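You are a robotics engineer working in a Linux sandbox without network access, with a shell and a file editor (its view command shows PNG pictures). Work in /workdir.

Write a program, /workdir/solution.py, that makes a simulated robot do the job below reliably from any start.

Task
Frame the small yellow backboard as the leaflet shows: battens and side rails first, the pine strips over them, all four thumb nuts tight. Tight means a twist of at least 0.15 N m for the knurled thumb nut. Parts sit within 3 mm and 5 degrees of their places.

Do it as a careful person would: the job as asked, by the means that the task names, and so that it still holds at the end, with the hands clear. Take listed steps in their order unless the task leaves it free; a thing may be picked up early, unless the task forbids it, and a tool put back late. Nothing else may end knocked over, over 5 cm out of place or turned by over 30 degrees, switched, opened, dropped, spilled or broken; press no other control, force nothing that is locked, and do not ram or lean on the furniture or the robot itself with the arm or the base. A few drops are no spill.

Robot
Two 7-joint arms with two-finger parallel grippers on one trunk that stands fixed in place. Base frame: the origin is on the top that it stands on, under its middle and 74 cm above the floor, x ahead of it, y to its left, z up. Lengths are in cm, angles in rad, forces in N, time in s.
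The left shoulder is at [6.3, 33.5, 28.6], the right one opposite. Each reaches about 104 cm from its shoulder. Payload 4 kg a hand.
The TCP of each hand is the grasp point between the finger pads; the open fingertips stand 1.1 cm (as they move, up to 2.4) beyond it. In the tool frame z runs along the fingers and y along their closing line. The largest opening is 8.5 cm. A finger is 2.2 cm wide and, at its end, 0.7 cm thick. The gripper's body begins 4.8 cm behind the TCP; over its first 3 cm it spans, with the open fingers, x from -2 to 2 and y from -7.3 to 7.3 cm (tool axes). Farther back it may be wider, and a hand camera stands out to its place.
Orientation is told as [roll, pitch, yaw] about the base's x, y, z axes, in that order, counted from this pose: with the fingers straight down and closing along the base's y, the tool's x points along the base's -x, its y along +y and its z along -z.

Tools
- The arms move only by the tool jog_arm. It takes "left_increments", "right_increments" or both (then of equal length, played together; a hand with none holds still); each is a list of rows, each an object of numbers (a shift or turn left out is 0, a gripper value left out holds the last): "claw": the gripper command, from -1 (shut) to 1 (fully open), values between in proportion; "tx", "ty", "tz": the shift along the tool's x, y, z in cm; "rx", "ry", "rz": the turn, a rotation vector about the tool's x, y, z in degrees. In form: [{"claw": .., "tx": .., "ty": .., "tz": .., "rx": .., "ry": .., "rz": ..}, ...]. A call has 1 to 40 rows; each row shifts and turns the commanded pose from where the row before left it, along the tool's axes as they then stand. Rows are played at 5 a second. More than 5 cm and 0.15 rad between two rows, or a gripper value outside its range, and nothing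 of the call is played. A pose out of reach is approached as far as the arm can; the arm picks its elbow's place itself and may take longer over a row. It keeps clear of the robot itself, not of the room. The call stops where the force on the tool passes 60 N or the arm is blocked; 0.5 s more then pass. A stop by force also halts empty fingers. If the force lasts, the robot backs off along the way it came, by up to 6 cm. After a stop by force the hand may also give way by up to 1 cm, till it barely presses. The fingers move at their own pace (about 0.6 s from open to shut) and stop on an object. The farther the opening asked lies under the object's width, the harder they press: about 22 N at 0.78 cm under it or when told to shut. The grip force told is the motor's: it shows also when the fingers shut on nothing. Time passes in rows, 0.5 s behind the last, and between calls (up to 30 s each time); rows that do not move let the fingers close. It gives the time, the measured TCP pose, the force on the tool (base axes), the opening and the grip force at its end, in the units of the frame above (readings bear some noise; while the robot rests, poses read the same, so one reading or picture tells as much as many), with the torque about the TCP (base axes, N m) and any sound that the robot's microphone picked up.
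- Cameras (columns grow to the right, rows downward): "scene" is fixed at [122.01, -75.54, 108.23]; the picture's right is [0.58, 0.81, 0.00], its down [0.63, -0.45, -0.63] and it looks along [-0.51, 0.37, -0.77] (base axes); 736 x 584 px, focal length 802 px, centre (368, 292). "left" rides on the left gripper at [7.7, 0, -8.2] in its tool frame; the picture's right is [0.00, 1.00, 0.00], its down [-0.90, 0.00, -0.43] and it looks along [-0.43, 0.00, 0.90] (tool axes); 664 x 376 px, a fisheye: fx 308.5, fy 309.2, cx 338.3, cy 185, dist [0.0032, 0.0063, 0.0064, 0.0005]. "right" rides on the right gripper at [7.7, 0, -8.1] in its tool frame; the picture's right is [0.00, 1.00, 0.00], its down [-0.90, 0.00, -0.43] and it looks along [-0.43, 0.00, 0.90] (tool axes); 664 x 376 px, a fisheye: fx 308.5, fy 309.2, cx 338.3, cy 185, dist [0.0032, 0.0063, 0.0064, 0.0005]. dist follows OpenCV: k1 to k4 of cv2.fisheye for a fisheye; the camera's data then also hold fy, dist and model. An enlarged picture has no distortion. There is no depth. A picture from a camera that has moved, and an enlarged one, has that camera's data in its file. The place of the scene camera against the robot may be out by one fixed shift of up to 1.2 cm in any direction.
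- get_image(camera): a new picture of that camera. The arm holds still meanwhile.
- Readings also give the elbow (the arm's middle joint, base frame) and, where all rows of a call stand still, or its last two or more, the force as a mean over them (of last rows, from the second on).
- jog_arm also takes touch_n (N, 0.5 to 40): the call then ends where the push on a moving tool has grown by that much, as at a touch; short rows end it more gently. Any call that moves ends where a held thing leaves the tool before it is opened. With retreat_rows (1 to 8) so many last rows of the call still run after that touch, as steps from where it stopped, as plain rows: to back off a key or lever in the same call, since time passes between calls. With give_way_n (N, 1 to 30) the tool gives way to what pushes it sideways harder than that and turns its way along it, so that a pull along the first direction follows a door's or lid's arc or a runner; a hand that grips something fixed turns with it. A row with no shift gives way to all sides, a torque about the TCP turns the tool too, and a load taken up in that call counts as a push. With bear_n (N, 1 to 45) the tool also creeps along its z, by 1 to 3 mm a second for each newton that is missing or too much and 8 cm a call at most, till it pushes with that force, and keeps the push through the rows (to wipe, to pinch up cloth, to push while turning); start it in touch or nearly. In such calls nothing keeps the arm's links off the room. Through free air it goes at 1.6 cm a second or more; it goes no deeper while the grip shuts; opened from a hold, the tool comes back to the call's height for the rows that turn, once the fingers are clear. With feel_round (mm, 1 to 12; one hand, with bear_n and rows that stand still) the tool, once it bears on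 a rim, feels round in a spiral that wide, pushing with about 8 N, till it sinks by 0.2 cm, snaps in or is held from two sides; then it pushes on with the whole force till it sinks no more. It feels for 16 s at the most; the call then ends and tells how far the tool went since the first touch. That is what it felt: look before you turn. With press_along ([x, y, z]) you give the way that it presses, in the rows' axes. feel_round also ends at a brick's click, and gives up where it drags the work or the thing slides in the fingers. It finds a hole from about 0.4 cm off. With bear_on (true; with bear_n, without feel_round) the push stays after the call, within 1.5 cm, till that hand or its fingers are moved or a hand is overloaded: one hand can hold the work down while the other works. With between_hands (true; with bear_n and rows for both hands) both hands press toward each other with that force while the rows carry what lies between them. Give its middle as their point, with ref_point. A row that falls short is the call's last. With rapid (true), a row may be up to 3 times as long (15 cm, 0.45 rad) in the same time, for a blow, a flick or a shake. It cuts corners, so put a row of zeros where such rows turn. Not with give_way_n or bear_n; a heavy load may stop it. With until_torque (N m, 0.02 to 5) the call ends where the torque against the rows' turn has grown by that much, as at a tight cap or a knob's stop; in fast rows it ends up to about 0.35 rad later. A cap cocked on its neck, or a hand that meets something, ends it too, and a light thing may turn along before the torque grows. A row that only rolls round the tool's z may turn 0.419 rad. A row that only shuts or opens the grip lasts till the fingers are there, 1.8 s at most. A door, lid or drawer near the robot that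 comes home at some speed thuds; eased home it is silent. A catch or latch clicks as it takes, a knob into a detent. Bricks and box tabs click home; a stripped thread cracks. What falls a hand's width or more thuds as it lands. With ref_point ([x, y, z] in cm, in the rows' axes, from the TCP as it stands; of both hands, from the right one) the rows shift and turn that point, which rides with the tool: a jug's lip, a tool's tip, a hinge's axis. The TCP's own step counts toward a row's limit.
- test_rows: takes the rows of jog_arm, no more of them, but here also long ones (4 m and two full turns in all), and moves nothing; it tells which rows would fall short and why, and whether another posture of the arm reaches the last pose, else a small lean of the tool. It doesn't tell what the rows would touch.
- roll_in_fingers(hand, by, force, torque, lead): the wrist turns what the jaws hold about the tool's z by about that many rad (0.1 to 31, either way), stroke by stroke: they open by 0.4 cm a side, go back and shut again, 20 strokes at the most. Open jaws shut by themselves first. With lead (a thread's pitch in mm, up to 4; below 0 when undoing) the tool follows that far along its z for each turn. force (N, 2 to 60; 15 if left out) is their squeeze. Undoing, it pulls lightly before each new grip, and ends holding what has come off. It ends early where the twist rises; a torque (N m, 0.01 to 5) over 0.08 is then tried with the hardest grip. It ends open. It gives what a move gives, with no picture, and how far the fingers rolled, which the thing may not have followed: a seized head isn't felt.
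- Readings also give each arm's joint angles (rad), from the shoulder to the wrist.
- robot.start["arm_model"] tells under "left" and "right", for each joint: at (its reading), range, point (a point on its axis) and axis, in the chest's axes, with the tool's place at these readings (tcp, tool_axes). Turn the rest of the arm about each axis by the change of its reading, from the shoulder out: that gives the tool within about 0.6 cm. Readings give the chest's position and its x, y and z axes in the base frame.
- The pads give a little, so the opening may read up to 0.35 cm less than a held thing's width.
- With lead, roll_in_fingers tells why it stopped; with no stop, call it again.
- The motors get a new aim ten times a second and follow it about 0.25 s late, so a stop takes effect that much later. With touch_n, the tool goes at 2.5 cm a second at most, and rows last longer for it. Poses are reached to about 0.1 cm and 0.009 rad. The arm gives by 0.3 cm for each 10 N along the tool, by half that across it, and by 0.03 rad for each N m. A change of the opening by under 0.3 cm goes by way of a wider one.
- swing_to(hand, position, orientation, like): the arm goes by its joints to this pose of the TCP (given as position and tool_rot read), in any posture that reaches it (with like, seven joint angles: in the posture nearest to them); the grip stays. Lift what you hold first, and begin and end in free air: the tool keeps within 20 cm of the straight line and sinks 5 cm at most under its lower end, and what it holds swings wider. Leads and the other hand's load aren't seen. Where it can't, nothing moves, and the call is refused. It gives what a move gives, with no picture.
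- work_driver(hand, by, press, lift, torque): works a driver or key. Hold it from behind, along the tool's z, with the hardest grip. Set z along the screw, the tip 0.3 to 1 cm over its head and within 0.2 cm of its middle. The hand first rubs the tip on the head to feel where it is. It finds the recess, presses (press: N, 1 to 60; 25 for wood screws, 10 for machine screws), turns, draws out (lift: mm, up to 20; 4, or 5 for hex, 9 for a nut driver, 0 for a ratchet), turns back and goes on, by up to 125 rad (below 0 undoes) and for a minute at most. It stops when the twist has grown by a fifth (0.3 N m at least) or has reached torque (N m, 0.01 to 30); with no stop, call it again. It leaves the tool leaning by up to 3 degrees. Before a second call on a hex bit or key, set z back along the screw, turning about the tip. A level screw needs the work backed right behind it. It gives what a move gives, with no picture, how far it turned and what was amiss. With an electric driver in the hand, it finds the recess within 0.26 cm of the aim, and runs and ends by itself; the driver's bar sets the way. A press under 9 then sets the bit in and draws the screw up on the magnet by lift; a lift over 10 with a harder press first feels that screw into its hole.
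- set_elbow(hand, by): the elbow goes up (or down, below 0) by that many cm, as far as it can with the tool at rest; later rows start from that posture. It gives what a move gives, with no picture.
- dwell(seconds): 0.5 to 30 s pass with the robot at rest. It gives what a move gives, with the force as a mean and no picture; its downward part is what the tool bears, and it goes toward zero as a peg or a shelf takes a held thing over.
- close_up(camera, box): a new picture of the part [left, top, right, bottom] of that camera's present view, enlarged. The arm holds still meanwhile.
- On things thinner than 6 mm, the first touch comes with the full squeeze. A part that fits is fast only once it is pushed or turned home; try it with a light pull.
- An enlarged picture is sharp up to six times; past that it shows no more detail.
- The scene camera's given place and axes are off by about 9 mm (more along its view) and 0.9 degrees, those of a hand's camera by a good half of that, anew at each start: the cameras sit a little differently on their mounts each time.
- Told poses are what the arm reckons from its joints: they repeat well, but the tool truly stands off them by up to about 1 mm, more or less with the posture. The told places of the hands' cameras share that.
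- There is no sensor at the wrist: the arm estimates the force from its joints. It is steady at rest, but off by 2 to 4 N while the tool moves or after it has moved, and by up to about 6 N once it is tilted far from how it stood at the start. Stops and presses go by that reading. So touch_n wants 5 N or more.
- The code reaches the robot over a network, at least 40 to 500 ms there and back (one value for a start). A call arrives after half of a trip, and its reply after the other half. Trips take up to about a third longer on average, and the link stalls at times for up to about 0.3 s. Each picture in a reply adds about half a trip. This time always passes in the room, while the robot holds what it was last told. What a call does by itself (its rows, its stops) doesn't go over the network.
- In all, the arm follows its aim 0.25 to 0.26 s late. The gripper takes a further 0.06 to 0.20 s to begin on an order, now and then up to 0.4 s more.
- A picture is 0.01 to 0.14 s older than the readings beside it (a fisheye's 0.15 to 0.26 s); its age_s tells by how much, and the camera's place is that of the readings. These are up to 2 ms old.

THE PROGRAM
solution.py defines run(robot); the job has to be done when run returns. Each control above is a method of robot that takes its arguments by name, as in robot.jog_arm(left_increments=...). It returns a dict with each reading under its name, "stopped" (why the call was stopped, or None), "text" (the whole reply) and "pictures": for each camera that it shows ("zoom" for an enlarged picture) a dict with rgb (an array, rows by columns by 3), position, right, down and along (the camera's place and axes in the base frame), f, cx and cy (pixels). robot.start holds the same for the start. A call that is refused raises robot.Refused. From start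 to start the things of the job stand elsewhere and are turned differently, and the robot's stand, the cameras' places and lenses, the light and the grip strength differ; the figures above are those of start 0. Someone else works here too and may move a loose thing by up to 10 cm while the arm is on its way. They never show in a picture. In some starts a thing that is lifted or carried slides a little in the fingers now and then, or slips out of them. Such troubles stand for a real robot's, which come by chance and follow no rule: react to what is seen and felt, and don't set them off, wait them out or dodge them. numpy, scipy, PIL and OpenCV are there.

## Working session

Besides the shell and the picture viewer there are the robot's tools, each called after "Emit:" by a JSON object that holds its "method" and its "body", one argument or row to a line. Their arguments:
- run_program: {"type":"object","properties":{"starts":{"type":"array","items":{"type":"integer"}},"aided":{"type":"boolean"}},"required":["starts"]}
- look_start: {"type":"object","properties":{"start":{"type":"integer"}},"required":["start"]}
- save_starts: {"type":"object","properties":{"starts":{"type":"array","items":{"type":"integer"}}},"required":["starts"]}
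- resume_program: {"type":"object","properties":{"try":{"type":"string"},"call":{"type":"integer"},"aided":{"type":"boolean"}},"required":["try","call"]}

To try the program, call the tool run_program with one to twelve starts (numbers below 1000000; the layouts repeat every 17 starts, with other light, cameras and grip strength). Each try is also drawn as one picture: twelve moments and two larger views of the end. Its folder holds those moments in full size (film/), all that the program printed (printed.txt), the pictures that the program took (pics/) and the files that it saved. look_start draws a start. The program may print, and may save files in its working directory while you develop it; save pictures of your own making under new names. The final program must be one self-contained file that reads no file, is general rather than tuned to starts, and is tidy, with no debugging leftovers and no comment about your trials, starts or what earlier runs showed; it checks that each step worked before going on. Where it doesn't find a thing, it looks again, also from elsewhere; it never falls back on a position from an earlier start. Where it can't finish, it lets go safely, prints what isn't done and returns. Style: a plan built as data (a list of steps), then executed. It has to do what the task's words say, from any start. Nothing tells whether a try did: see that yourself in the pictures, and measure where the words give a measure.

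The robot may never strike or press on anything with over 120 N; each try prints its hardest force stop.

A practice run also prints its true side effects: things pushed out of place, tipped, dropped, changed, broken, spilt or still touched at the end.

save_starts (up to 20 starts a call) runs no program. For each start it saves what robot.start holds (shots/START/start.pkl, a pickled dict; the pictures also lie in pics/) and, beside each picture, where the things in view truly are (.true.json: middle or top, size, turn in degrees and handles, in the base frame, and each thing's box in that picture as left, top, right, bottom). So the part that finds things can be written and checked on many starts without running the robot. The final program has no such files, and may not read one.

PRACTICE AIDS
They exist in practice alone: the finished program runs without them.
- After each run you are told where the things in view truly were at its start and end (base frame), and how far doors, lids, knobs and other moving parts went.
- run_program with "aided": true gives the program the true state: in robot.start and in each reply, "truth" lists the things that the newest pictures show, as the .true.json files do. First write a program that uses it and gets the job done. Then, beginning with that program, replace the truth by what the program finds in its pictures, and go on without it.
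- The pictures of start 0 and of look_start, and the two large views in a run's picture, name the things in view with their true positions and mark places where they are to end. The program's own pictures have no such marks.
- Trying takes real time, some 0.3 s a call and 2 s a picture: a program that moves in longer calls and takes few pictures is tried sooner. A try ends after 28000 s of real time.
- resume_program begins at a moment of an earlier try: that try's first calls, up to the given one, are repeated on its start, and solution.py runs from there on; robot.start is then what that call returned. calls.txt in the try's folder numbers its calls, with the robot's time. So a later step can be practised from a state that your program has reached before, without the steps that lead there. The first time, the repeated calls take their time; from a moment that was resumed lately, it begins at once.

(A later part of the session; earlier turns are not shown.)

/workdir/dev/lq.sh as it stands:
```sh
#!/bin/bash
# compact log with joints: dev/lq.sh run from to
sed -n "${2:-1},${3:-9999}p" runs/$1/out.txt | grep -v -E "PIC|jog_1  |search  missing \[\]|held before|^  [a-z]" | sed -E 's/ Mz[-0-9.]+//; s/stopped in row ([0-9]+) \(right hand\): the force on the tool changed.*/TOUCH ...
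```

```bash
cd /workdir; W=190 dev/lq.sh 014_start51 | grep -v -E "jog_(4|5|6|7|8|9|1[0-9]|2[0-9])  .* o8\.[45]" | sed -n '1,75p' | cut -c1-190; echo; grep -E "^before|^after|^expect|NOW|FLIP|MISSED|GHOST|left elbow|set down|recheck nut|search n|held \[" runs/014_start52/out.txt | cut -c1-200
```

```text
#2 jog_  [51.32,-43.31,38.07] yaw0.0 l-0.1 r0.0 d62 F[-1.,-1.,1.] o8.52 q[0.3,0.5,1.,1.2,-0.4,1.7,-2.6] t5 
#3 swin  [51.96,-26.02,29.98] yaw90.1 l-0.1 r0.1 d57 F[-3.,-1.,0.] o8.52 q[0.1,0.4,0.,1.4,0.,1.4,-1.7] t8 
left elbow [12.99,32.11,70.1][36.13,14.,50.11]
#4 jog_2  [52.09,-20.25,29.87] yaw90.0 l-0.0 r0.1 d58 F[-1.,0.,0.] o8.52 q[0.3,0.4,0.,1.4,0.,1.4,-1.8] t9 
 search short strip[82.02,-17.05,1.5] h90.0 T0 s0.83; short strip[22.06,-17.09,1.48] h89.8 T0 s0.80; batten[33.04,-17.08,1.81] h89.9 T0 s0.79; batten[71.02,-17.09,1.83] h90.0 T0 s0.82; side 
SURVEY mount[-0.071,-0.526,-0.699,0.004,0.007,0.002] backboard[53.83,-12.87,1.78] h176.6 T0 s0.80 work board[51.97,-17.1,0.87] h0.0 T0 s0.55
 recheck short strip[22.01,-17.04,1.46] h90.0 T0 s0.83; nut[27.23,-30.54,1.46] h6.2 T0 s0.87
before nut[27.23,-30.54,1.46] h6.2 T0 s0.87
 DRAG nut[27.23,-30.54,1.46] h6.2 T0 s0.87 by [0.,2.5,0.] at [27.25,-30.55,4.5] yaw165.0 l-0.0 r0.0 d22
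#28 jog_4  [27.73,-30.51,6.8] yaw165.4 l-1.7 r0.6 d25 F[-2.,-1.,-1.] o0.00 q[2.3,-1.,1.6,2.6,1.2,1.1,-1.8] t64 
#30 jog_10 {'touch_n': 5.0} [27.7,-30.49,6.56] yaw164.9 l-1.9 r0.7 d25 F[-1.,-1.,-1.] o0.00 q[2.3,-1.,1.6,2.6,1.2,1.1,-1.9] t66 
#31 jog_9 {'bear_n': 6.0} [27.7,-30.5,6.56] yaw164.9 l-1.9 r0.7 d25 F[0.,-1.,-1.] o0.00 q[2.3,-1.,1.6,2.6,1.2,1.1,-1.9] t67 
#32 jog_2  [27.48,-30.53,9.43] yaw164.9 l-0.1 r0.1 d25 F[-1.,0.,0.] o0.00 q[2.2,-0.9,1.5,2.5,1.1,1.1,-1.8] t68 
expect nut[27.23,-28.04,1.46] h6.2 T0 s0.87
#33 set_ {'by': 15} [27.45,-30.53,9.4] yaw164.9 l-0.2 r0.1 d25 F[-1.,0.,0.] o0.00 q[2.4,-0.4,2.2,2.5,0.7,0.5,-1.] t71 
#34 jog_2  [27.28,-30.56,17.45] yaw164.9 l-0.1 r0.1 d29 F[-1.,-2.,1.] o8.52 q[1.6,-0.2,1.3,2.4,0.3,0.8,-0.7] t73 
 recheck short strip[22.04,-17.05,1.46] h90.0 T0 s0.79; nut[27.23,-28.04,1.46] h6.2 T0 s0.00
 search nut[27.25,-30.55,1.45] h-2.8 T0 s0.88 missing []
after nut[27.25,-30.55,1.45] h-2.8 T0 s0.88
#37 set_ {'by': 15} [27.23,-30.58,17.49] yaw164.9 l-0.2 r0.1 d29 F[-1.,-1.,1.] o8.52 q[1.4,-0.1,1.2,2.4,0.2,0.8,-0.6] t75 
 recheck batten[33.,-17.03,1.76] h90.0 T0 s0.91; side rail[28.18,-9.12,1.72] h86.6 T0 s0.88
before batten[33.,-17.03,1.76] h90.0 T0 s0.91
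 DRAG batten[33.,-17.03,1.76] h90.0 T0 s0.91 by [2.5,0.,0.] at [33.04,-17.08,5.1] yaw190.0 l-0.0 r0.0 d32
#41 set_ {'by': 15} [33.03,-17.11,18.17] yaw189.8 l-0.0 r-0.4 d37 F[-1.,0.,1.] o8.52 q[1.2,0.2,0.8,2.1,-0.2,0.9,-0.1] t80 
#42 jog_4  [33.01,-17.13,6.51] yaw190.3 l-0.0 r0.3 d33 F[0.,-1.,0.] o0.00 q[0.9,0.5,0.6,2.3,-0.6,0.5,0.2] t81 
#43 jog_7 {'touch_n': 5.0} [33.13,-17.1,5.07] yaw189.9 l0.2 r0.0 d32 F[-1.,-2.,3.] o0.00 q[0.9,0.5,0.5,2.3,-0.6,0.4,0.3] t83 TOUCH7
#44 jog_9 {'bear_n': 6.0} [35.42,-17.04,5.07] yaw190.0 l-0.0 r-0.1 d34 F[-6.,-2.,8.] o0.00 q[0.9,0.6,0.5,2.2,-0.6,0.5,0.3] t86 
#45 jog_2  [35.56,-17.02,7.96] yaw190.0 l-0.0 r-0.2 d35 F[-2.,1.,-1.] o0.00 q[0.9,0.5,0.6,2.2,-0.5,0.6,0.2] t87 
expect batten[35.5,-17.03,1.76] h90.0 T0 s0.91
 recheck batten[34.83,-17.05,1.77] h88.6 T0 s0.91
after batten[34.83,-17.05,1.77] h88.6 T0 s0.91
#49 set_ {'by': 15} [32.97,-17.1,18.02] yaw190.0 l0.1 r0.2 d37 F[-1.,-1.,0.] o8.52 q[1.2,0.2,0.8,2.1,-0.2,0.9,-0.1] t90 
 recheck short strip[22.03,-17.07,1.47] h90.0 T0 s0.88; side rail[28.23,-9.16,1.76] h86.6 T0 s0.78; long strip[17.01,-23.48,1.47] h93.9 T0 s0.73
before short strip[22.03,-17.07,1.47] h90.0 T0 s0.88
 DRAG short strip[22.03,-17.07,1.47] h90.0 T0 s0.88 by [0.,3.,0.] at [22.04,-17.05,4.46] yaw205.0 l-0.0 r0.0 d24
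#53 set_ {'by': 15} [22.08,-17.09,17.47] yaw205.0 l-0.0 r-0.2 d30 F[0.,-2.,1.] o8.52 q[1.4,0.,0.6,2.4,0.,0.8,-0.3] t94 
#54 jog_4  [22.12,-16.98,5.99] yaw205.1 l-0.0 r0.6 d24 F[-1.,0.,-1.] o0.00 q[0.6,0.4,-0.2,2.5,0.4,0.2,-0.7] t96 
#55 jog_8 {'touch_n': 5.0} [21.79,-17.33,4.51] yaw205.3 l-0.4 r0.2 d24 F[-1.,0.,-1.] o0.00 q[0.,0.8,-1.1,2.5,1.3,0.7,-1.8] t99 TOUCH6
#56 jog_11 {'bear_n': 6.0} [21.81,-14.32,4.48] yaw205.4 l-0.4 r0.4 d26 F[-2.,-2.,5.] o0.00 q[0.1,0.8,-1.1,2.5,1.3,0.8,-1.8] t101 
#57 jog_3  [21.82,-14.32,7.39] yaw205.4 l-0.4 r0.3 d27 F[-1.,0.,0.] o0.00 q[0.,0.7,-1.2,2.4,1.1,0.8,-1.7] t103 
expect short strip[22.03,-14.07,1.47] h90.0 T0 s0.88
#58 set_ {'by': 15} [21.8,-14.32,7.36] yaw205.4 l-0.5 r0.3 d27 F[-2.,0.,1.] o0.00 q[0.4,0.4,-0.5,2.4,0.6,0.4,-1.] t105 
 recheck short strip[22.03,-14.07,1.47] h90.0 T0 s0.00; side rail[28.22,-9.16,1.76] h86.6 T0 s0.79; long strip[16.98,-23.49,1.47] h93.9 T0 s0.74
 search short strip[22.08,-14.99,1.48] h90.1 T0 s0.86 missing []
after short strip[22.08,-14.99,1.48] h90.1 T0 s0.86
#62 set_ {'by': 15} [22.03,-17.05,17.4] yaw204.9 l0.1 r-0.2 d30 F[0.,0.,1.] o8.52 q[-0.1,0.,-0.9,2.3,0.,0.8,-0.4] t109 
#64 set_ {'by': 15} [44.97,-20.,15.03] yaw249.9 l-0.0 r0.0 d45 F[0.,-1.,1.] o8.52 q[0.2,0.4,-0.2,1.9,0.1,0.9,0.8] t114 
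#66 set_ {'by': -10} [35.01,-20.08,15.02] yaw60.2 l0.1 r-0.2 d36 F[-3.,-2.,1.] o8.52 q[1.4,0.7,1.6,2.2,-0.8,1.2,-1.5] t122 
#67 set_ {'by': 15} [35.03,-20.08,15.04] yaw60.2 l0.1 r-0.1 d36 F[-1.,0.,0.] o8.52 q[1.,0.3,0.8,2.2,-0.3,0.8,-2.2] t125 
#68 set_ {'by': 15} [35.02,-20.07,15.03] yaw60.2 l0.1 r-0.1 d36 F[-2.,0.,1.] o8.52 q[0.8,0.3,0.5,2.2,-0.2,0.7,-2.3] t126 
 grasp nut[58.97,-35.26,0.6] h2.2 T0 s0.74 -> c15.1 [58.97,-35.26,2.65] yaw75.0 l0.0 r-0.0 d53 o4.3 skew0 x0.0
 recheck nut[58.96,-35.25,0.6] h2.3 T0 s0.89
 grasp nut[58.96,-35.25,0.6] h2.3 T0 s0.89 -> c15.0 [58.96,-35.25,2.65] yaw75.0 l-0.0 r-0.0 d53 o4.3 skew0 x-0.0
#74 jog_4  [59.03,-35.23,5.62] yaw75.4 l-0.3 r-0.1 d54 F[-1.,-3.,0.] o4.36 q[0.2,0.8,0.3,1.5,-0.3,0.8,-1.5] t132 
#75 jog_7 {'touch_n': 9.0} [58.98,-35.23,2.72] yaw74.9 l0.2 r0.0 d53 F[0.,-2.,-1.] o4.36 q[0.2,0.9,0.3,1.6,-0.4,0.8,-1.5] t134 
#76 jog_2  [58.96,-35.24,2.7] yaw74.9 l0.2 r0.0 d53 F[0.,-3.,0.] o2.32 q[0.2,0.9,0.3,1.6,-0.4,0.8,-1.5] t136 
#77 jog_7  [59.02,-35.23,3.92] yaw74.9 l0.2 r-0.1 d53 F[-1.,-2.,1.] o2.32 q[0.2,0.8,0.3,1.5,-0.3,0.8,-1.5] t138 
#78 jog_4  [58.97,-35.22,5.66] yaw74.9 l0.2 r0.0 d54 F[-1.,1.,0.] o2.32 q[0.2,0.8,0.4,1.5,-0.3,0.9,-1.5] t139 
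 held [0.04,-0.05,2.09] rot[0.5,0.7,72.6] s0.91 handy=True
#82 jog_12  [54.53,-29.01,5.76] yaw119.8 l60.0 r-0.3 d45 F[-3.,0.,-2.] o2.32 q[1.3,1.3,1.,1.9,0.3,0.5,-2.] t143 
#83 jog_8 {'touch_n': 6.0} [54.56,-29.05,3.24] yaw119.8 l59.9 r-0.3 d45 F[-2.,1.,1.] o2.32 q[1.2,1.3,0.9,1.9,0.3,0.5,-2.] t146 
#84 jog_2  [54.55,-29.05,3.23] yaw120.5 l60.1 r0.5 d46 F[-2.,0.,1.] o3.76 q[1.2,1.3,0.9,1.9,0.3,0.5,-2.] t147 
#85 jog_8  [53.22,-26.76,6.75] yaw120.5 l60.1 r0.5 d45 F[-3.,0.,1.] o3.76 q[1.3,1.2,1.,1.9,0.3,0.6,-2.] t149 
 set down nut[55.52,-30.6,1.5] h38.8 T0 s0.89
 grasp nut[55.52,-30.6,1.5] h38.8 T0 s0.89 -> c15.0 [55.52,-30.6,3.55] yaw75.0 l-0.0 r0.0 d50 o4.3 skew0 x0.0
#87 set_ {'by': 15} [53.26,-26.75,6.76] yaw120.5 l60.1 r0.4 d45 F[-2.,0.,1.] o3.76 q[0.8,1.,0.1,1.8,1.2,1.1,-2.8] t152 
 recheck nut[55.52,-30.6,1.5] h38.8 T0 s0.00
 search nut[55.98,-31.51,1.48] h0.4 T0 s0.86 missing []
 grasp nut[55.98,-31.51,1.48] h0.4 T0 s0.86 -> c15.0 [55.98,-31.51,3.53] yaw75.0 l-0.0 r-0.0 d50 o4.3 skew0 x0.0
#92 jog_4  [55.95,-31.48,6.5] yaw75.0 l0.2 r0.4 d51 F[-1.,0.,0.] o4.36 q[-0.1,0.8,-0.2,1.6,0.2,0.8,-2.1] t158 
#93 jog_7 {'touch_n': 9.0} [55.97,-31.52,3.58] yaw74.9 l-0.3 r-0.1 d50 F[-3.,1.,1.] o4.36 q[-0.1,0.8,-0.2,1.7,0.2,0.7,-2.1] t161 
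#94 jog_2  [55.97,-31.52,3.58] yaw74.9 l-0.3 r-0.1 d50 F[-1.,0.,1.] o2.32 q[-0.1,0.8,-0.2,1.7,0.2,0.7,-2.1] t162 
#95 jog_7  [55.96,-31.43,4.76] yaw74.9 l-0.3 r-0.1 d50 F[-1.,-2.,-1.] o2.32 q[-0.1,0.8,-0.2,1.6,0.2,0.7,-2.1] t164 
#96 jog_4  [55.94,-31.5,6.61] yaw74.9 l-0.3 r-0.1 d51 F[0.,-1.,-1.] o2.32 q[-0.1,0.7,-0.2,1.6,0.2,0.8,-2.] t166 
 held [0.03,-0.03,2.07] rot[2.,1.1,74.4] s0.94 handy=True

left elbow [12.61,31.81,70.09][36.06,13.94,49.91]
 recheck nut[43.4,-25.67,1.47] h-0.8 T0 s0.95
before nut[43.4,-25.67,1.47] h-0.8 T0 s0.95
expect nut[43.4,-23.17,1.47] h-0.8 T0 s0.95
 recheck nut[43.44,-23.73,1.48] h-0.8 T0 s0.94
after nut[43.44,-23.73,1.48] h-0.8 T0 s0.94
before batten[32.99,-17.06,1.78] h89.9 T0 s0.96
expect batten[35.49,-17.06,1.78] h89.9 T0 s0.96
after batten[35.14,-17.15,1.76] h87.0 T0 s0.95
before short strip[22.,-17.02,1.47] h89.8 T0 s0.96
expect short strip[22.,-14.02,1.47] h89.8 T0 s0.96
after short strip[21.89,-15.28,1.46] h89.9 T0 s0.95
 recheck nut[57.79,-28.19,1.48] h2.7 T0 s0.97; nut[57.57,-35.42,0.6] h0.0 T0 s0.95
 held [-0.03,-0.02,1.98] rot[1.5,1.,75.1] s0.88 handy=True
 set down nut[65.92,-30.65,1.5] h83.1 T0 s0.95
 recheck nut[65.92,-30.65,1.5] h83.1 T0 s0.00
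 search nut[66.76,-30.93,1.48] h0.0 T0 s0.93 missing []
FLIP the fingers missed the nut
NOW nut[57.78,-28.19,1.5] h-0.2 T0 s0.95 0.999999949000535
 recheck nut[57.77,-28.2,1.48] h-0.2 T0 s0.94
 held [0.07,-0.01,1.98] rot[-0.5,1.8,-74.9] s0.95 handy=True
 set down nut[58.49,-27.52,1.5] h-0.2 T0 s0.94
```

```bash
cd /workdir; ls; ls dev src; wc -l src/*; cat src/a_head.py src/b_shapes.py
```

```text
dev
out.txt
pics
runs
shots
solution.py
src
start0
dev:
build.sh
core.py
dims.py
ed.py
lg.sh
lib0.py
lq.sh
m.py
m0.png
m1.png
m2.png
mont.py
off.py
t1.py
t2.py
t3.py
t4.py
t5.py
tab.py
trace.py
x1.py
x2.py
x3.py
x4.py

src:
a_head.py
b_shapes.py
c_vision.py
d_find.py
e_arm.py
f_plan.py
g_job.py
  102 src/a_head.py
  180 src/b_shapes.py
  160 src/c_vision.py
  277 src/d_find.py
  194 src/e_arm.py
  225 src/f_plan.py
  623 src/g_job.py
 1761 total
"""Frames the yellow backboard: battens, side rails, pine strips, then the four thumb nuts.

The right hand does the work and its camera does the looking.  Every thing is found by fitting
the edges of its shape to pictures.  Lengths are in cm, angles in degrees unless said otherwise,
and a pose is a 4 x 4 matrix in the base frame.
"""
import contextlib
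import copy
import functools
import itertools
from collections import namedtuple

import cv2
import numpy as np
from scipy.spatial.transform import Rotation

cv2.setNumThreads(1)

# ---------------------------------------------------------------- the kit and the plan

Kind = namedtuple('Kind', 'size dowel_holes stud_holes')
KINDS = {
    'batten': Kind((28.0, 2.4, 1.8), 6.0, 12.8),
    'side rail': Kind((15.1, 2.4, 1.8), 4.0, None),
    'short strip': Kind((20.0, 2.4, 1.2), 4.0, 8.8),
    'long strip': Kind((23.1, 2.4, 1.2), 6.0, None),
    'nut': Kind((2.52, 2.52, 1.2), None, None),
}
BACKBOARD_SIZE = (28.0, 20.0, 0.9)
WORK_BOARD_SIZE = (80.0, 32.0, 0.9)
DOWEL_TOP, STUD_TOP = 2.9, 4.15     # over the backboard's face

# The steps in the leaflet's order.  Each names what is done to a part, and the middle and the turn
# of the part's place in the frame of the backboard's face.
Step = namedtuple('Step', 'action kind x y z turn')
CORNERS = [(x, y) for y in (8.8, -8.8) for x in (-12.8, 12.8)]
PLAN = (
    [Step('fit', 'batten', 0.0, y, 0.9, 0) for y in (8.8, -8.8)]
    + [Step('fit', 'side rail', x, 0.0, 0.9, 90) for x in (-12.8, 12.8)]
    + [Step('fit', 'short strip', x, 0.0, 2.4, 90) for x in (-12.8, 12.8)]
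    + [Step('fit', 'long strip', 0.0, y, 2.4, 0) for y in (8.8, -8.8)]
    + [Step('fit', 'nut', x, y, 3.6, 0) for x, y in CORNERS]
    + [Step('tighten', 'nut', x, y, 3.6, 0) for x, y in CORNERS]
)


# ---------------------------------------------------------------- poses

def frame(rotation=None, place=(0, 0, 0)):
    pose = np.eye(4)
    if rotation is not None:
        pose[:3, :3] = rotation
    pose[:3, 3] = place
    return pose


def shift(x=0.0, y=0.0, z=0.0):
    return frame(place=(x, y, z))


def turn(axis, degrees):
    pose = np.eye(4)
    a, b = {'x': (1, 2), 'y': (2, 0), 'z': (0, 1)}[axis]
    cos, sin = np.cos(np.radians(degrees)), np.sin(np.radians(degrees))
    pose[a, a], pose[a, b], pose[b, a], pose[b, b] = cos, -sin, sin, cos
    return pose


def invert(pose):
    return np.linalg.inv(pose)


def apply(pose, points):
    return np.asarray(points) @ pose[:3, :3].T + pose[:3, 3]


def from_twist(twist):
    """The pose of a shift and a rotation vector (rad)."""
    return frame(cv2.Rodrigues(np.array(twist[3:], float))[0], twist[:3])


def to_twist(pose):
    return np.r_[pose[:3, 3], Rotation.from_matrix(pose[:3, :3]).as_rotvec()]


def heading(pose):
    return np.degrees(np.arctan2(pose[1, 0], pose[0, 0]))


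def tilt(pose):
    """The angle between the pose's z axis and the vertical, whichever end is up."""
    return np.degrees(np.arccos(min(1.0, abs(pose[2, 2]))))


def nearest_twin(pose, other):
    """The pose, or the same turned half round its z axis, whichever is nearer to the other."""
    return pose if pose[:3, 0] @ other[:3, 0] >= 0 else pose @ turn('z', 180)


def norm(vector):
    return float(np.linalg.norm(vector))


# ---------------------------------------------------------------- shapes

SIDE, END, HOLE, ROUND = range(4)
SIGNS = np.array(list(itertools.product((-1, 1), repeat=3)))


class Shape:
    """A rigid thing: its edges, its upright rods, and the boxes that it fills.

    An edge row holds a point, its tangent, the normals of the two faces and the edge's sort.
    """

    def __init__(self):
        self.edges = np.zeros((0, 13))
        self.rods = []
        self.boxes = []
        self.core = np.zeros((1, 3))

    def add_edges(self, points, tangent, first, second, sort):
        columns = [np.broadcast_to(c, points.shape) for c in (points, tangent, first, second)]
        self.edges = np.vstack([self.edges, np.column_stack(columns + [np.full(len(points), sort)])])

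    def add_box(self, size, z=0.0):
        half, axes = np.array(size) / 2, np.eye(3)
        self.boxes.append((shift(z=z), half))
        for along, a, b in ((0, 1, 2), (1, 0, 2), (2, 0, 1)):
            count = int(np.clip(size[along] / 0.6, (7, 7, 4)[along], 40))
            spread = (np.arange(count) + 0.5) / count * 2 - 1
            for sign_a, sign_b in itertools.product((-1, 1), repeat=2):
                first, second = sign_a * axes[a], sign_b * axes[b]
                points = (spread[:, None] * axes[along] + first + second) * half + (0, 0, z)
                self.add_edges(points, axes[along], first, second, END if along else SIDE)

    def add_circle(self, centre, radius, face, sort, count=12):
        angle = np.arange(count) * 2 * np.pi / count
        out = np.c_[np.cos(angle), np.sin(angle), 0 * angle]
        face = np.array([0, 0, face])
        self.add_edges(centre + radius * out, np.cross((0, 0, 1), out), face,
                       face if sort == HOLE else out, sort)

    def add_peg(self, x, y, radius, top, tip_radius):
        self.rods.append((x, y, radius, 0.1, top - 0.2))
        self.add_circle(np.array([x, y, top]), tip_radius, 1, ROUND, 8)
        self.boxes.append((shift(x, y, top / 2), np.array([0.75 * radius, 0.75 * radius, top / 2])))

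    def joined(self, other, pose):
        """This shape with another one fixed to it at a pose that is not tilted."""
        whole = Shape()
        moved = other.edges.copy()
        moved[:, :12] = (moved[:, :12].reshape(-1, 3) @ pose[:3, :3].T).reshape(-1, 12)
        moved[:, :3] += pose[:3, 3]
        x, y, z = pose[:3, 3]
        whole.edges = np.vstack([self.edges, moved])
        whole.rods = self.rods + [(x, y, r, z + low, z + high) for _, _, r, low, high in other.rods]
        whole.boxes = self.boxes + other.boxes_at(pose)
        return whole

    def without(self, sort):
        shape = copy.copy(self)
        shape.edges = self.edges[self.edges[:, 12] != sort]
        return shape

    def boxes_at(self, pose):
        return [(pose @ place, half) for place, half in self.boxes]

    def outline(self, eye):
        """Points, tangents and sorts of the edges that face an eye given in the shape's frame."""
        sight = eye - self.edges[:, :3]
        sight /= np.linalg.norm(sight, axis=1)[:, None]
        facing = np.maximum((sight * self.edges[:, 6:9]).sum(1), (sight * self.edges[:, 9:12]).sum(1))
        rows = [self.edges[facing > np.where(self.edges[:, 12] == HOLE, 0.3, 0.02)][:, [0, 1, 2, 3, 4, 5, 12]]]
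        for x, y, radius, low, high in self.rods:
            away = eye[:2] - (x, y)
            if norm(away) > 3 * radius:
                angles = np.arctan2(away[1], away[0]) + np.array([-1, 1]) * np.arccos(radius / norm(away))
                rows.append([(x + radius * np.cos(a), y + radius * np.sin(a), z, 0, 0, 1, ROUND)
                             for a in angles for z in np.linspace(low, high, 3 + int(1.5 * (high - low)))])
        rows = np.vstack(rows)
        return rows[:, :3], rows[:, 3:6], rows[:, 6].astype(int)


def bar_shape(kind):
    shape = Shape()
    shape.add_box(kind.size)
    shape.core = np.linspace(-0.45, 0.45, 15)[:, None] * (kind.size[0], 0, 0)
    for x, radius in ((kind.dowel_holes, 0.46), (kind.stud_holes, 0.375)):
        for sign, face in itertools.product((-1, 1), repeat=2) if x else ():
            shape.add_circle(np.array([sign * x, 0, face * kind.size[2] / 2]), radius, face, HOLE, 16)
    return shape


def nut_shape(radius=1.265, collar=0.68, step=-0.25):
    """A knurled disc on a collar."""
    shape = Shape()
    for r, low, high in ((radius, step, 0.6), (collar, -0.6, step)):
        half = np.array([0.92 * r, 0.39 * r, (high - low) / 2])
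        shape.boxes += [(shift(z=(low + high) / 2) @ turn('z', angle), half) for angle in (0, 45, 90, 135)]
        shape.rods.append((0, 0, r, low + 0.12, high - 0.12))
        shape.add_circle(np.array([0, 0, low]), r, -1, ROUND, int(24 * r))
    shape.add_circle(np.array([0, 0, 0.6]), radius, 1, ROUND, 40)
    for face in (-1, 1):
        shape.add_circle(np.array([0, 0, 0.6 * face]), 0.33, face, HOLE, 16)
    return shape


def board_shape(size, pegs=False):
    """A board whose frame lies in the middle of its upper face."""
    shape = Shape()
    shape.add_box(size, -size[2] / 2)
    if pegs:
        for a, b in itertools.product((-1, 1), repeat=2):
            shape.add_peg(6.0 * a, 8.8 * b, 0.4, DOWEL_TOP, 0.29)
            shape.add_peg(12.8 * a, 4.0 * b, 0.4, DOWEL_TOP, 0.29)
            shape.add_peg(12.8 * a, 8.8 * b, 0.3, STUD_TOP, 0.2)
    return shape


SHAPES = {name: nut_shape() if name == 'nut' else bar_shape(kind) for name, kind in KINDS.items()}
BACKBOARD = board_shape(BACKBOARD_SIZE, pegs=True)
WORK_BOARD = board_shape(WORK_BOARD_SIZE)


class Thing:
    """A shape at a pose, with how well the pictures bear it out."""

    def __init__(self, kind, shape, pose, score=0.0):
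        self.kind, self.shape, self.pose, self.score = kind, shape, pose, score

    @property
    def place(self):
        return self.pose[:3, 3]

    def boxes(self):
        return self.shape.boxes_at(self.pose)


class Boxes:
    """Boxes, each a pose and half sizes, packed for quick tests of many points."""

    def __init__(self, boxes):
        self.into = invert(np.reshape([pose for pose, _ in boxes], (-1, 4, 4)))[:, :3].astype(np.float32)
        self.halves = np.array([half for _, half in boxes], np.float32).reshape(-1, 3, 1)

    def local(self, points):
        """The points in each box's axes, by box, axis and point."""
        points = np.vstack([np.transpose(points), np.ones(len(points))]).astype(np.float32)
        return (self.into.reshape(-1, 4) @ points).reshape(-1, 3, points.shape[1])

    def clearance(self, points):
        """The least gap between the points and the boxes, below 0 if a point lies inside."""
        return float((np.abs(self.local(points)) - self.halves).max(axis=1).min(initial=np.inf))

    def hide(self, eye, points):
        """Which of the points are hidden from the eye."""
        start = self.local([eye])
        ray = self.local(points) - start + 1e-6
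        near, far = (0.04 - self.halves - start) / ray, (self.halves - 0.04 - start) / ray
        enter, leave = np.minimum(near, far).max(axis=1), np.maximum(near, far).min(axis=1)
        return ((enter < leave) & (enter < 1) & (leave > 0)).any(axis=0)


def finger_reach(opening):
    """How far the fingertips stand beyond the TCP."""
    return float(np.interp(opening, (2.4, 3.3, 5.0, 7.0, 8.5), (2.4, 2.33, 2.08, 1.6, 1.08)))


def gripper_boxes(opening):
    """The fingers, the gripper's body, the wrist and the camera, in the tool frame."""
    tip, inner = finger_reach(opening), opening / 2
    boxes = []
    for side in (-1, 1):
        for low, high, thick in ((0, 1.2, 0.8), (1.2, 2.6, 1.3), (2.6, 4.2, 2.0), (4.2, 7.2, 3.4)):
            boxes.append((shift(0, side * (inner + thick / 2), tip - (low + high) / 2),
                          np.array([1.1 if low < 4 else 1.9, thick / 2, (high - low) / 2])))
    boxes.append((shift(z=-6.3), np.array([2.0, 6.3 + opening / 8.5, 1.5])))
    boxes.append((shift(z=-20.0), np.array([4.2, 4.6, 12.2])))
    boxes.append((shift(7.9, 0, -10.6), np.array([2.2, 2.6, 2.4])))
    return boxes
```

```bash
cd /workdir; cat src/e_arm.py src/f_plan.py
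```

```text
# ---------------------------------------------------------------- the right arm

DOWN = turn('y', 180)
SHOULDER, HAND_LENGTH = np.array([6.0, -33.0, 28.6]), 31.0
NEAREST, FARTHEST = 26.0, 72.8      # from the shoulder to the wrist
CAMERA = np.array([7.7, 0.0, -8.2])
WIDE_OPEN, TIP = 8.5, finger_reach(0)
WIDE, TALL, CLOSE = (188, 0, 488, 260), (200, 0, 476, 340), (268, 130, 408, 310)    # parts of the picture


class Setback(Exception):
    """An attempt has failed, and another may follow."""


def tool_pose(place, yaw, lean=0.0, roll=0.0):
    return frame(place=place) @ turn('z', yaw) @ turn('y', lean) @ turn('x', roll) @ DOWN


def posture(poses):
    """For tool poses: the wrist's range and bearing from the shoulder, the tool's height, its yaw
    from that bearing (0 to 360, as the last joint turns), its lean and roll, and the arm's span."""
    poses = np.reshape(poses, (-1, 4, 4))
    wrist = poses[:, :3, 3] - HAND_LENGTH * poses[:, :3, 2] - SHOULDER
    bearing = np.degrees(np.arctan2(wrist[:, 1], wrist[:, 0]))
    axes = poses @ DOWN
    yaw, lean, roll = np.degrees([np.arctan2(axes[:, 1, 0], axes[:, 0, 0]), np.arcsin(np.clip(-axes[:, 2, 0], -1, 1)),
                                  np.arctan2(axes[:, 2, 1], axes[:, 2, 2])])
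    return np.c_[np.hypot(wrist[:, 0], wrist[:, 1]), bearing, poses[:, 2, 3], (yaw - bearing) % 360, lean, roll,
                 np.linalg.norm(wrist, axis=1)]


def in_reach(poses, margin=0.0):
    """Whether the arm gets to the poses with its wrist on its own side and its last joint free."""
    radius, bearing, _, yaw, lean, roll, span = posture(poses).T
    aside = SHOULDER[1] + radius * np.sin(np.radians(bearing))
    return ((span > NEAREST + margin) & (span < FARTHEST - margin) & (aside < 2) & (abs(bearing - 10) < 85)
            & (abs(yaw - 180) < 150) & (lean > -35) & (lean < 66) & (abs(roll) < 52))


def drawn_in(pose):
    """The pose, shifted level toward the shoulder if it lies beyond reach."""
    radius, bearing, *_, span = posture(pose)[0]
    excess = max(0.0, span - FARTHEST) * span / radius
    return frame(place=-excess * turn('z', bearing)[:3, 0]) @ pose


def between(start, end, shares):
    """Poses on the way from one to another; the wrist goes straight but keeps off the shoulder."""
    radii, bearings, heights, yaws, leans, rolls, _ = posture([start, end]).T
    wrists = radii * np.exp(1j * np.radians(bearings))
    poses = []
    for share in shares:
        wrist, height, yaw, lean, roll = (first + share * (last - first)
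                                          for first, last in (wrists, heights, yaws + bearings, leans, rolls))
        wrist *= max(1.0, min(*radii, 32.0) / abs(wrist))
        pose = tool_pose((0, 0, height), yaw, lean, roll)
        pose[:2, 3] = SHOULDER[:2] + (wrist.real, wrist.imag) + HAND_LENGTH * pose[:2, 2]
        poses.append(pose)
    return poses


def twists_through(poses):
    return np.array([to_twist(invert(a) @ b) for a, b in zip(poses, poses[1:])])


def rows_through(poses):
    """One row for each step from a pose to the next."""
    return [dict(zip(('tx', 'ty', 'tz', 'rx', 'ry', 'rz'), np.r_[twist[:3], np.degrees(twist[3:])].tolist()))
            for twist in twists_through(poses)]


def rows_between(start, end, step, swing=0.14):
    """Rows that ease in and out, none of them longer than `step` or turning more than `swing` rad."""
    count = 1
    while True:
        speeds = np.minimum(3, np.minimum(np.arange(count), np.arange(count)[::-1]) + 1)
        poses = between(start, end, np.r_[0, np.cumsum(speeds)] / speeds.sum())
        excess = (np.linalg.norm(twists_through(poses).reshape(-1, 2, 3), axis=2) / (step, swing)).max()
        if excess <= 1:
            return rows_through(poses)
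        count = max(count + 1, int(count * excess * 0.9))


def claw(opening):
    return float(np.clip(2 * opening / WIDE_OPEN - 1, -1, 1))


class Hand:
    """The right hand: its readings, its moves and its camera."""

    def __init__(self, robot):
        self.robot, self.readings = robot, dict(robot.start)
        self.mount = np.eye(4)
        self.holding = False

    def pose_of(self, side):
        rotation = Rotation.from_euler('xyz', self.readings[side + '_tool_rot']).as_matrix()
        return frame(rotation, self.readings[side + '_position']) @ DOWN

    @property
    def pose(self):
        return self.pose_of('right')

    @property
    def opening(self):
        return self.readings['right_opening']

    @property
    def joints(self):
        return self.readings['right_joint angles']

    def call(self, control, **arguments):
        """Runs a control; returns whether it ended at the touch or twist that was asked for."""
        try:
            reply = getattr(self.robot, control)(**arguments)
        except self.robot.Refused as refusal:
            raise Setback(f'{control} was refused: {refusal}') from refusal
        self.readings.update(reply)
        stopped = reply.get('stopped') or ''
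        if 'left the tool' in stopped:
            if self.holding:
                self.holding = False
                raise Setback('the part slipped out of the fingers')
            return self.call(control, **arguments) if control != 'jog_arm' else False
        if stopped and 'asked' not in stopped and 'feel_round' not in arguments:
            raise Setback(stopped)
        return bool(stopped)

    def jog(self, rows, **options):
        return any(self.call('jog_arm', right_increments=rows[i:i + 40], **options) for i in range(0, len(rows), 40))

    def move(self, *poses, step=None, opening=None, **options):
        """Goes through the poses; returns whether a touch ended the move."""
        step = step or (2.5 if self.holding else 4.5)
        route = [self.pose, *poses]
        rows = [row for start, end in zip(route, route[1:]) for row in rows_between(start, end, step)]
        if opening is not None:
            rows[0]['claw'] = claw(opening)
        return self.jog(rows, **options)

    def rise(self, height, step=1.5):
        self.move(shift(z=height) @ self.pose, step=step)

    def bear_down(self, force, rows, **options):
        self.jog([{}] * rows, bear_n=force, press_along=(-self.pose[2, :3]).tolist(), **options)

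    def settle(self, goal, lever, tolerance=0.05):
        """Corrects the pose till points at the lever's length from the TCP are within tolerance."""
        for _ in range(5):
            error = to_twist(invert(self.pose) @ goal)
            if norm(error[:2]) + lever * abs(error[5]) < tolerance and abs(error[2]) < 0.15:
                break
            self.jog(rows_between(self.pose, goal, 1.0) + [{}])

    def can_follow(self, *poses):
        route = [self.pose, *poses]
        rows = [row for start, end in zip(route, route[1:]) for row in rows_between(start, end, 15, 0.7)]
        return 'fall short' not in self.robot.test_rows(right_increments=rows[:40])['text']

    def lift_elbow(self):
        """Brings the elbow back up if it has wandered aside."""
        if abs(self.joints[2]) > 0.6:
            with contextlib.suppress(Setback):
                self.call('set_elbow', hand='right', by=15)

    def unwind(self):
        """Rolls the empty hand back till its last joint is well clear of its stop."""
        angle = np.degrees(min(0.0, self.joints[6] + 0.6))
        count = int(-angle / 20)
        if count:
            self.jog([{'rz': float(angle / (count + 1))}] * (count + 1))

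    def set_opening(self, opening):
        self.jog([{'claw': claw(opening)}, {}])

    def pinch(self, drawing_back):
        """Shuts the fingers; drawing back meanwhile keeps their tips from going deeper."""
        rows = []
        if drawing_back:
            openings = np.linspace(self.opening, 2.9, int((self.opening - 2.9) / 0.45) + 1)
            steps = -np.diff([finger_reach(opening) for opening in openings], append=TIP)
            rows = [{'claw': claw(opening), 'tz': float(step)} for opening, step in zip(openings, steps)]
        self.jog(rows + [{'claw': -1.0}, {}])

    def let_go(self, opening):
        self.holding = False
        self.set_opening(opening)

    def look(self, box):
        self.jog([{}])
        picture = self.robot.close_up(camera='right', box=list(box))['pictures']['zoom']
        return View(picture, self.pose, self.opening, self.mount)


# ---------------------------------------------------------------- planning grasps and landings

Style = namedtuple('Style', 'offset spin skew lean roll')
Grasp = namedtuple('Grasp', 'cost pose opening width held')

TABLE = (shift(50, 0, -5), np.array([200.0, 200.0, 5.0]))
ROBOT = [(shift(*SHOULDER[:2], 16) @ turn('z', angle), np.array([4.8, 3.0, 16.0])) for angle in (0, 60, 120)] \
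    + [(shift(z=20) @ turn('z', angle), np.array([5.5, 3.4, 20.0])) for angle in (0, 60, 120)]
LEFT_PARK = (36, 14, 50)
LEFT_HAND = (shift(*LEFT_PARK) @ shift(z=20), np.array([13.0, 11.0, 24.0]))


def surface(boxes, spacings):
    """Points spread over the faces of the boxes."""
    points = []
    for (pose, half), spacing in zip(boxes, spacings):
        axes = [np.linspace(-1, 1, int(np.ceil(2 * h / spacing)) + 1) for h in half]
        grid = np.stack(np.meshgrid(*axes), -1).reshape(-1, 3)
        points.append(apply(pose, grid[np.abs(grid).max(axis=1) == 1] * half))
    return np.vstack(points)


@functools.lru_cache(None)
def gripper_points(opening):
    return surface(gripper_boxes(opening), [0.75, 0.8, 1.2, 2.0] * 2 + [2.2, 5.0, 2.5])


def part_points(part):
    """Points on the part's edges, in its own frame."""
    return part.shape.edges[::2, :3]


def levelled(part, held):
    """The tool's lean and roll that bring a held part nearest to lying flat, and what is left."""
    along, _, up = (DOWN @ held)[:3, :3].T
    if part.kind == 'nut':
        lean = (np.degrees(np.arctan2(-up[0], up[2])) + 165) % 360 - 165
        roll = np.degrees(np.arcsin(up[1]))
    else:
        roll = np.degrees(np.arctan(up[1] / (up[2] + 1e-9)))
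        along = turn('x', np.clip(roll, -45, 45))[:3, :3] @ along
        lean = np.degrees(np.arctan(along[2] / along[0]))
    possible = np.clip((lean, roll), (-30, -45), (60, 45))
    return *possible, norm(possible - (lean, roll))


def grip_frame(part):
    """A frame in the part with z upward and y the way to close on it; its width and its height."""
    if part.kind == 'nut':
        up = part.pose[:3, 2] * np.sign(part.pose[2, 2] + 1e-9)
        level = np.cross((0, 0, 1), up) if tilt(part.pose) > 1 else np.cross(up, (1, 0, 0))
        level = level / norm(level)
        return frame(np.column_stack([np.cross(level, up), level, up]), apply(part.pose, (0, 0, 0.175))), 2.5, 0.85
    quarter = max(range(4), key=lambda k: (part.pose @ turn('x', 90 * k))[2, 2])
    _, width, height = KINDS[part.kind].size
    return (part.pose @ turn('x', 90 * quarter), *((height, width) if quarter % 2 else (width, height)))


@functools.lru_cache(None)
def grip_styles(kind, flat, height):
    """Ways to meet a part: their costs, and the tool's poses in the part's grip frame.

    The second pose is the one that the fingers square the part up to as they close.
    """
    if kind == 'nut':
        styles = [Style(0, spin, 0, lean, 0)
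                  for spin in range(0, 360, 15 if flat else 180) for lean in range(-90, 91, 10)]
    else:
        offsets = [x for x in range(-8, 9, 2) if abs(x) <= KINDS[kind].size[0] / 2 - 2.5]
        styles = [Style(*style) for style in itertools.product(
            offsets, (0, 180), range(-65, 66, 5), range(-20, 61, 10), (-10, 0, 10))]
        styles = [style for style in styles if style.roll == 0 or abs(style.skew) <= 10]

    def pose(x, spin, skew, lean, roll):
        if kind == 'nut':
            return tool_pose((0, 0, 0), spin, lean) @ shift(z=0.525 - TIP)
        sine = np.sin(np.radians(lean))
        rise = 1.1 * abs(sine) + 1.2 * abs(np.sin(np.radians(roll))) + (0.15 if skew else 0.25)
        ahead = turn('z', spin + skew)[:3, 0] * -1.4 * sine * abs(sine)
        return tool_pose(ahead + (x, 0, rise - height / 2), spin + skew, lean, roll) @ shift(z=-TIP)

    costs = np.abs(styles) @ (1 / 4, 0, 1 / 10, 1 / 25, 1 / 8)
    poses = np.array([pose(*style) for style in styles])
    return styles, costs, poses, np.array([pose(*style._replace(skew=0, roll=0)) for style in styles])


def approach(pose, distance):
    """The pose, raised in the plane of the fingers."""
    up = np.array([0, 0, 1]) - pose[2, 1] * pose[:3, 1]
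    return frame(place=distance * up / norm(up)) @ pose


def lookout(pose):
    """Where the hand stands to look at a part that it is about to take."""
    return drawn_in(shift(z=2.0) @ pose @ shift(z=-11.0))


def retreat(opening):
    """How far the hand draws back as the fingers shut from a wide opening and grow longer."""
    return TIP - finger_reach(opening) if opening > 4.5 else 0.0


def roomiest(pose, up, across, width, supports, obstacles):
    """The best (ease, opening, shift upward) for a grasp, or None if the fingers have no room."""
    options = []
    for margin in (0.9, 0.6, 0.35):
        opening = round(min(WIDE_OPEN, across + 2 * margin), 1)
        points = apply(pose, np.vstack([gripper_points(opening) + (0, 0, retreat(opening)),
                                        gripper_points(round(width, 1))]))
        lift = next((lift for lift in (0, 0.15, 0.3, 0.45) if supports.clearance(points + lift * up) > 0.13), None)
        if lift is not None:
            room = min(obstacles.clearance(points + height * up) for height in (lift, lift + 1.5))
            if room > 0.05:
                options.append((min(room, margin, 0.6) - lift, opening, lift * up))
                if options[-1][0] >= 0.6:
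                    break
    return max(options, key=lambda option: option[0], default=None)


def plan_grasps(part, supports, obstacles, present):
    """Yields grasps that are in reach and clear of everything else, the cheapest first.

    A direct grasp, which holds the part fit to be put in its place, costs less than one that only
    fetches it.  A grasp's pose is the tool's before the fingers shut.
    """
    base, width, height = grip_frame(part)
    styles, costs, poses, squared = grip_styles(part.kind, tilt(part.pose) < 15, height)
    if height > width:
        base = base @ shift(z=0.9)
    poses, helds = base @ poses, invert(base @ squared) @ part.pose
    if part.kind == 'nut':
        direct = [part.pose[2, 2] > 0.99 and style.lean == 0 for style in styles]
    else:
        direct = [height < width and abs(x) <= 2 and abs(lean) <= 10 and skew == roll == 0
                  for x, _, skew, lean, roll in styles]
    costs = costs + 2 * np.logical_not(direct) + abs(posture(poses)[:, 3] - posture(present)[0, 3]) / 500
    waiting = []
    for index in sorted(np.nonzero(in_reach(poses))[0], key=lambda i: costs[i])[:600]:
        while waiting and waiting[0].cost <= costs[index]:
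            yield waiting.pop(0)
        pose, held, skew = poses[index], helds[index], np.radians(styles[index].skew)
        up = -pose[:3, 2] if part.kind == 'nut' else base[:3, 2]
        best = roomiest(pose, up, (width + 2.2 * abs(np.sin(skew))) / np.cos(skew), width, supports, obstacles)
        if best:
            ease, opening, lift = best
            pose, held = frame(place=lift) @ pose, frame(place=-lift @ pose[:3, :3]) @ held
            swung = apply(pose @ held, part_points(part))
            sweeps = skew and min(obstacles.clearance(swung), supports.clearance(swung + (0, 0, 0.4))) < 0
            cost = costs[index] + 5 * (0.6 - ease) + 1.5 * sweeps + levelled(part, held)[2] / 8
            grasp = Grasp(cost, pose @ shift(z=retreat(opening)), opening, width, held)
            if in_reach(grasp.pose)[0]:
                waiting = sorted(waiting + [grasp], key=lambda grasp: grasp.cost)
    yield from waiting


def is_handy(part, held):
    """Whether a part that is held like this can be put in its place."""
    if part.kind == 'nut':
        level = held[2, 2] < -0.99 and abs(held[0, 3]) < 0.5
    else:
        level = tilt(held) < 14 and abs(held[1, 2]) < 0.07 and abs(held[0, 3]) < 3.2
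    tips = (apply(invert(held), gripper_points(2.4))[:, 2] * -np.sign(held[2, 2])).min()
    half = KINDS[part.kind].size[2] / 2
    return level and -half < tips < half - 0.35


def plan_landings(part, held, width, work_board, obstacles, present):
    """Yields tool poses that lay a held part on a free spot of the work board, handy to take it from."""
    lean, roll, _ = levelled(part, held)
    own = apply(held, part_points(part))
    points = np.vstack([own, gripper_points(round(width + 1.6, 1))])
    half = np.array(WORK_BOARD_SIZE[:2]) / 2
    spots = apply(work_board.pose, [(x, y, 0) for x in np.arange(-half[0], half[0], 1.5)
                                    for y in np.arange(-half[1] + 2.5, half[1] - 2, 1.5)])
    spots = np.array([frame(place=spot) for spot in spots])
    spots = spots[in_reach(spots @ tool_pose((0, 0, 2.6), 200), 3.5)]
    poses = []
    for yaw in range(0, 360, 15):
        pose = tool_pose((0, 0, 0), yaw, lean, roll)
        poses.append(spots @ shift(*-(pose @ held)[:2, 3], 0.12 - apply(pose, points)[:, 2].min()) @ pose)
    poses = np.concatenate(poses)
    poses = poses[in_reach(poses, 1.0)]
    costs = (np.linalg.norm((poses @ held - present @ held)[:, :2, 3], axis=1) / 12
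             + abs(posture(poses)[:, 3] - posture(present)[0, 3]) / 60)
    poses, onto_board = poses[np.argsort(costs)], invert(work_board.pose)
    for room in (2.8, 2.0, 1.2):
        for pose in poses:
            lying = apply(pose, own[::3])
            if ((abs(apply(onto_board, lying)[:, :2]) < half - 0.4 * room).all()
                    and obstacles.clearance(lying) > room and obstacles.clearance(apply(pose, points)) > 0.6):
                yield pose



def plan_drag(part, work_board, supports, obstacles):
    """For a part that the fingers cannot get round: the pose of the shut fingers on top of it, and
    the shift that takes it to where there is more room."""
    points = apply(part.pose, part_points(part))
    onto_board, half = invert(work_board.pose), np.array(WORK_BOARD_SIZE[:2]) / 2

    def state(way):
        moved = points + way
        overhang = (abs(apply(onto_board, moved)[:, :2]) - half).max()
        return np.array([obstacles.clearance(moved), supports.clearance(moved + (0, 0, 0.3)), -overhang])

    limits, options = np.minimum(state(np.zeros(3)), (0.2, 0.1, 1.0)) - 0.12, []
    for angle in range(0, 360, 15):
        for length in np.arange(0.5, 5.1, 0.5):
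            way = length * turn('z', angle)[:3, 0]
            if (state(way) < limits).any():
                break
            remoteness = max(0.0, norm((part.place + way - SHOULDER)[:2]) - 70)
            options.append((min(state(way)[0], 3.5) - 0.1 * length - 0.5 * remoteness, way))
    if not options:
        return None
    way = max(options, key=lambda option: option[0])[1]
    top = points[np.linalg.norm((points - part.place)[:, :2], axis=1) < 1.8, 2].max()
    poses = [tool_pose((*(part.place + ahead * way / norm(way))[:2], top + 1.1 * abs(np.sin(np.radians(lean)))),
                       yaw, lean) @ shift(z=-TIP)
             for lean in (0, 20, -20, 40, 60) for ahead in (0, 0.6) for yaw in range(0, 360, 15)]
    poses = [pose for pose in poses if in_reach([pose, frame(place=way) @ pose]).all()]
    pose = max(poses, default=None, key=lambda pose: min(0.4, obstacles.clearance(apply(pose, gripper_points(0.0))))
               - tilt(pose) / 200 - abs(posture(pose)[0, 3] - 150) / 2000)
    return None if pose is None else (pose, way)
```

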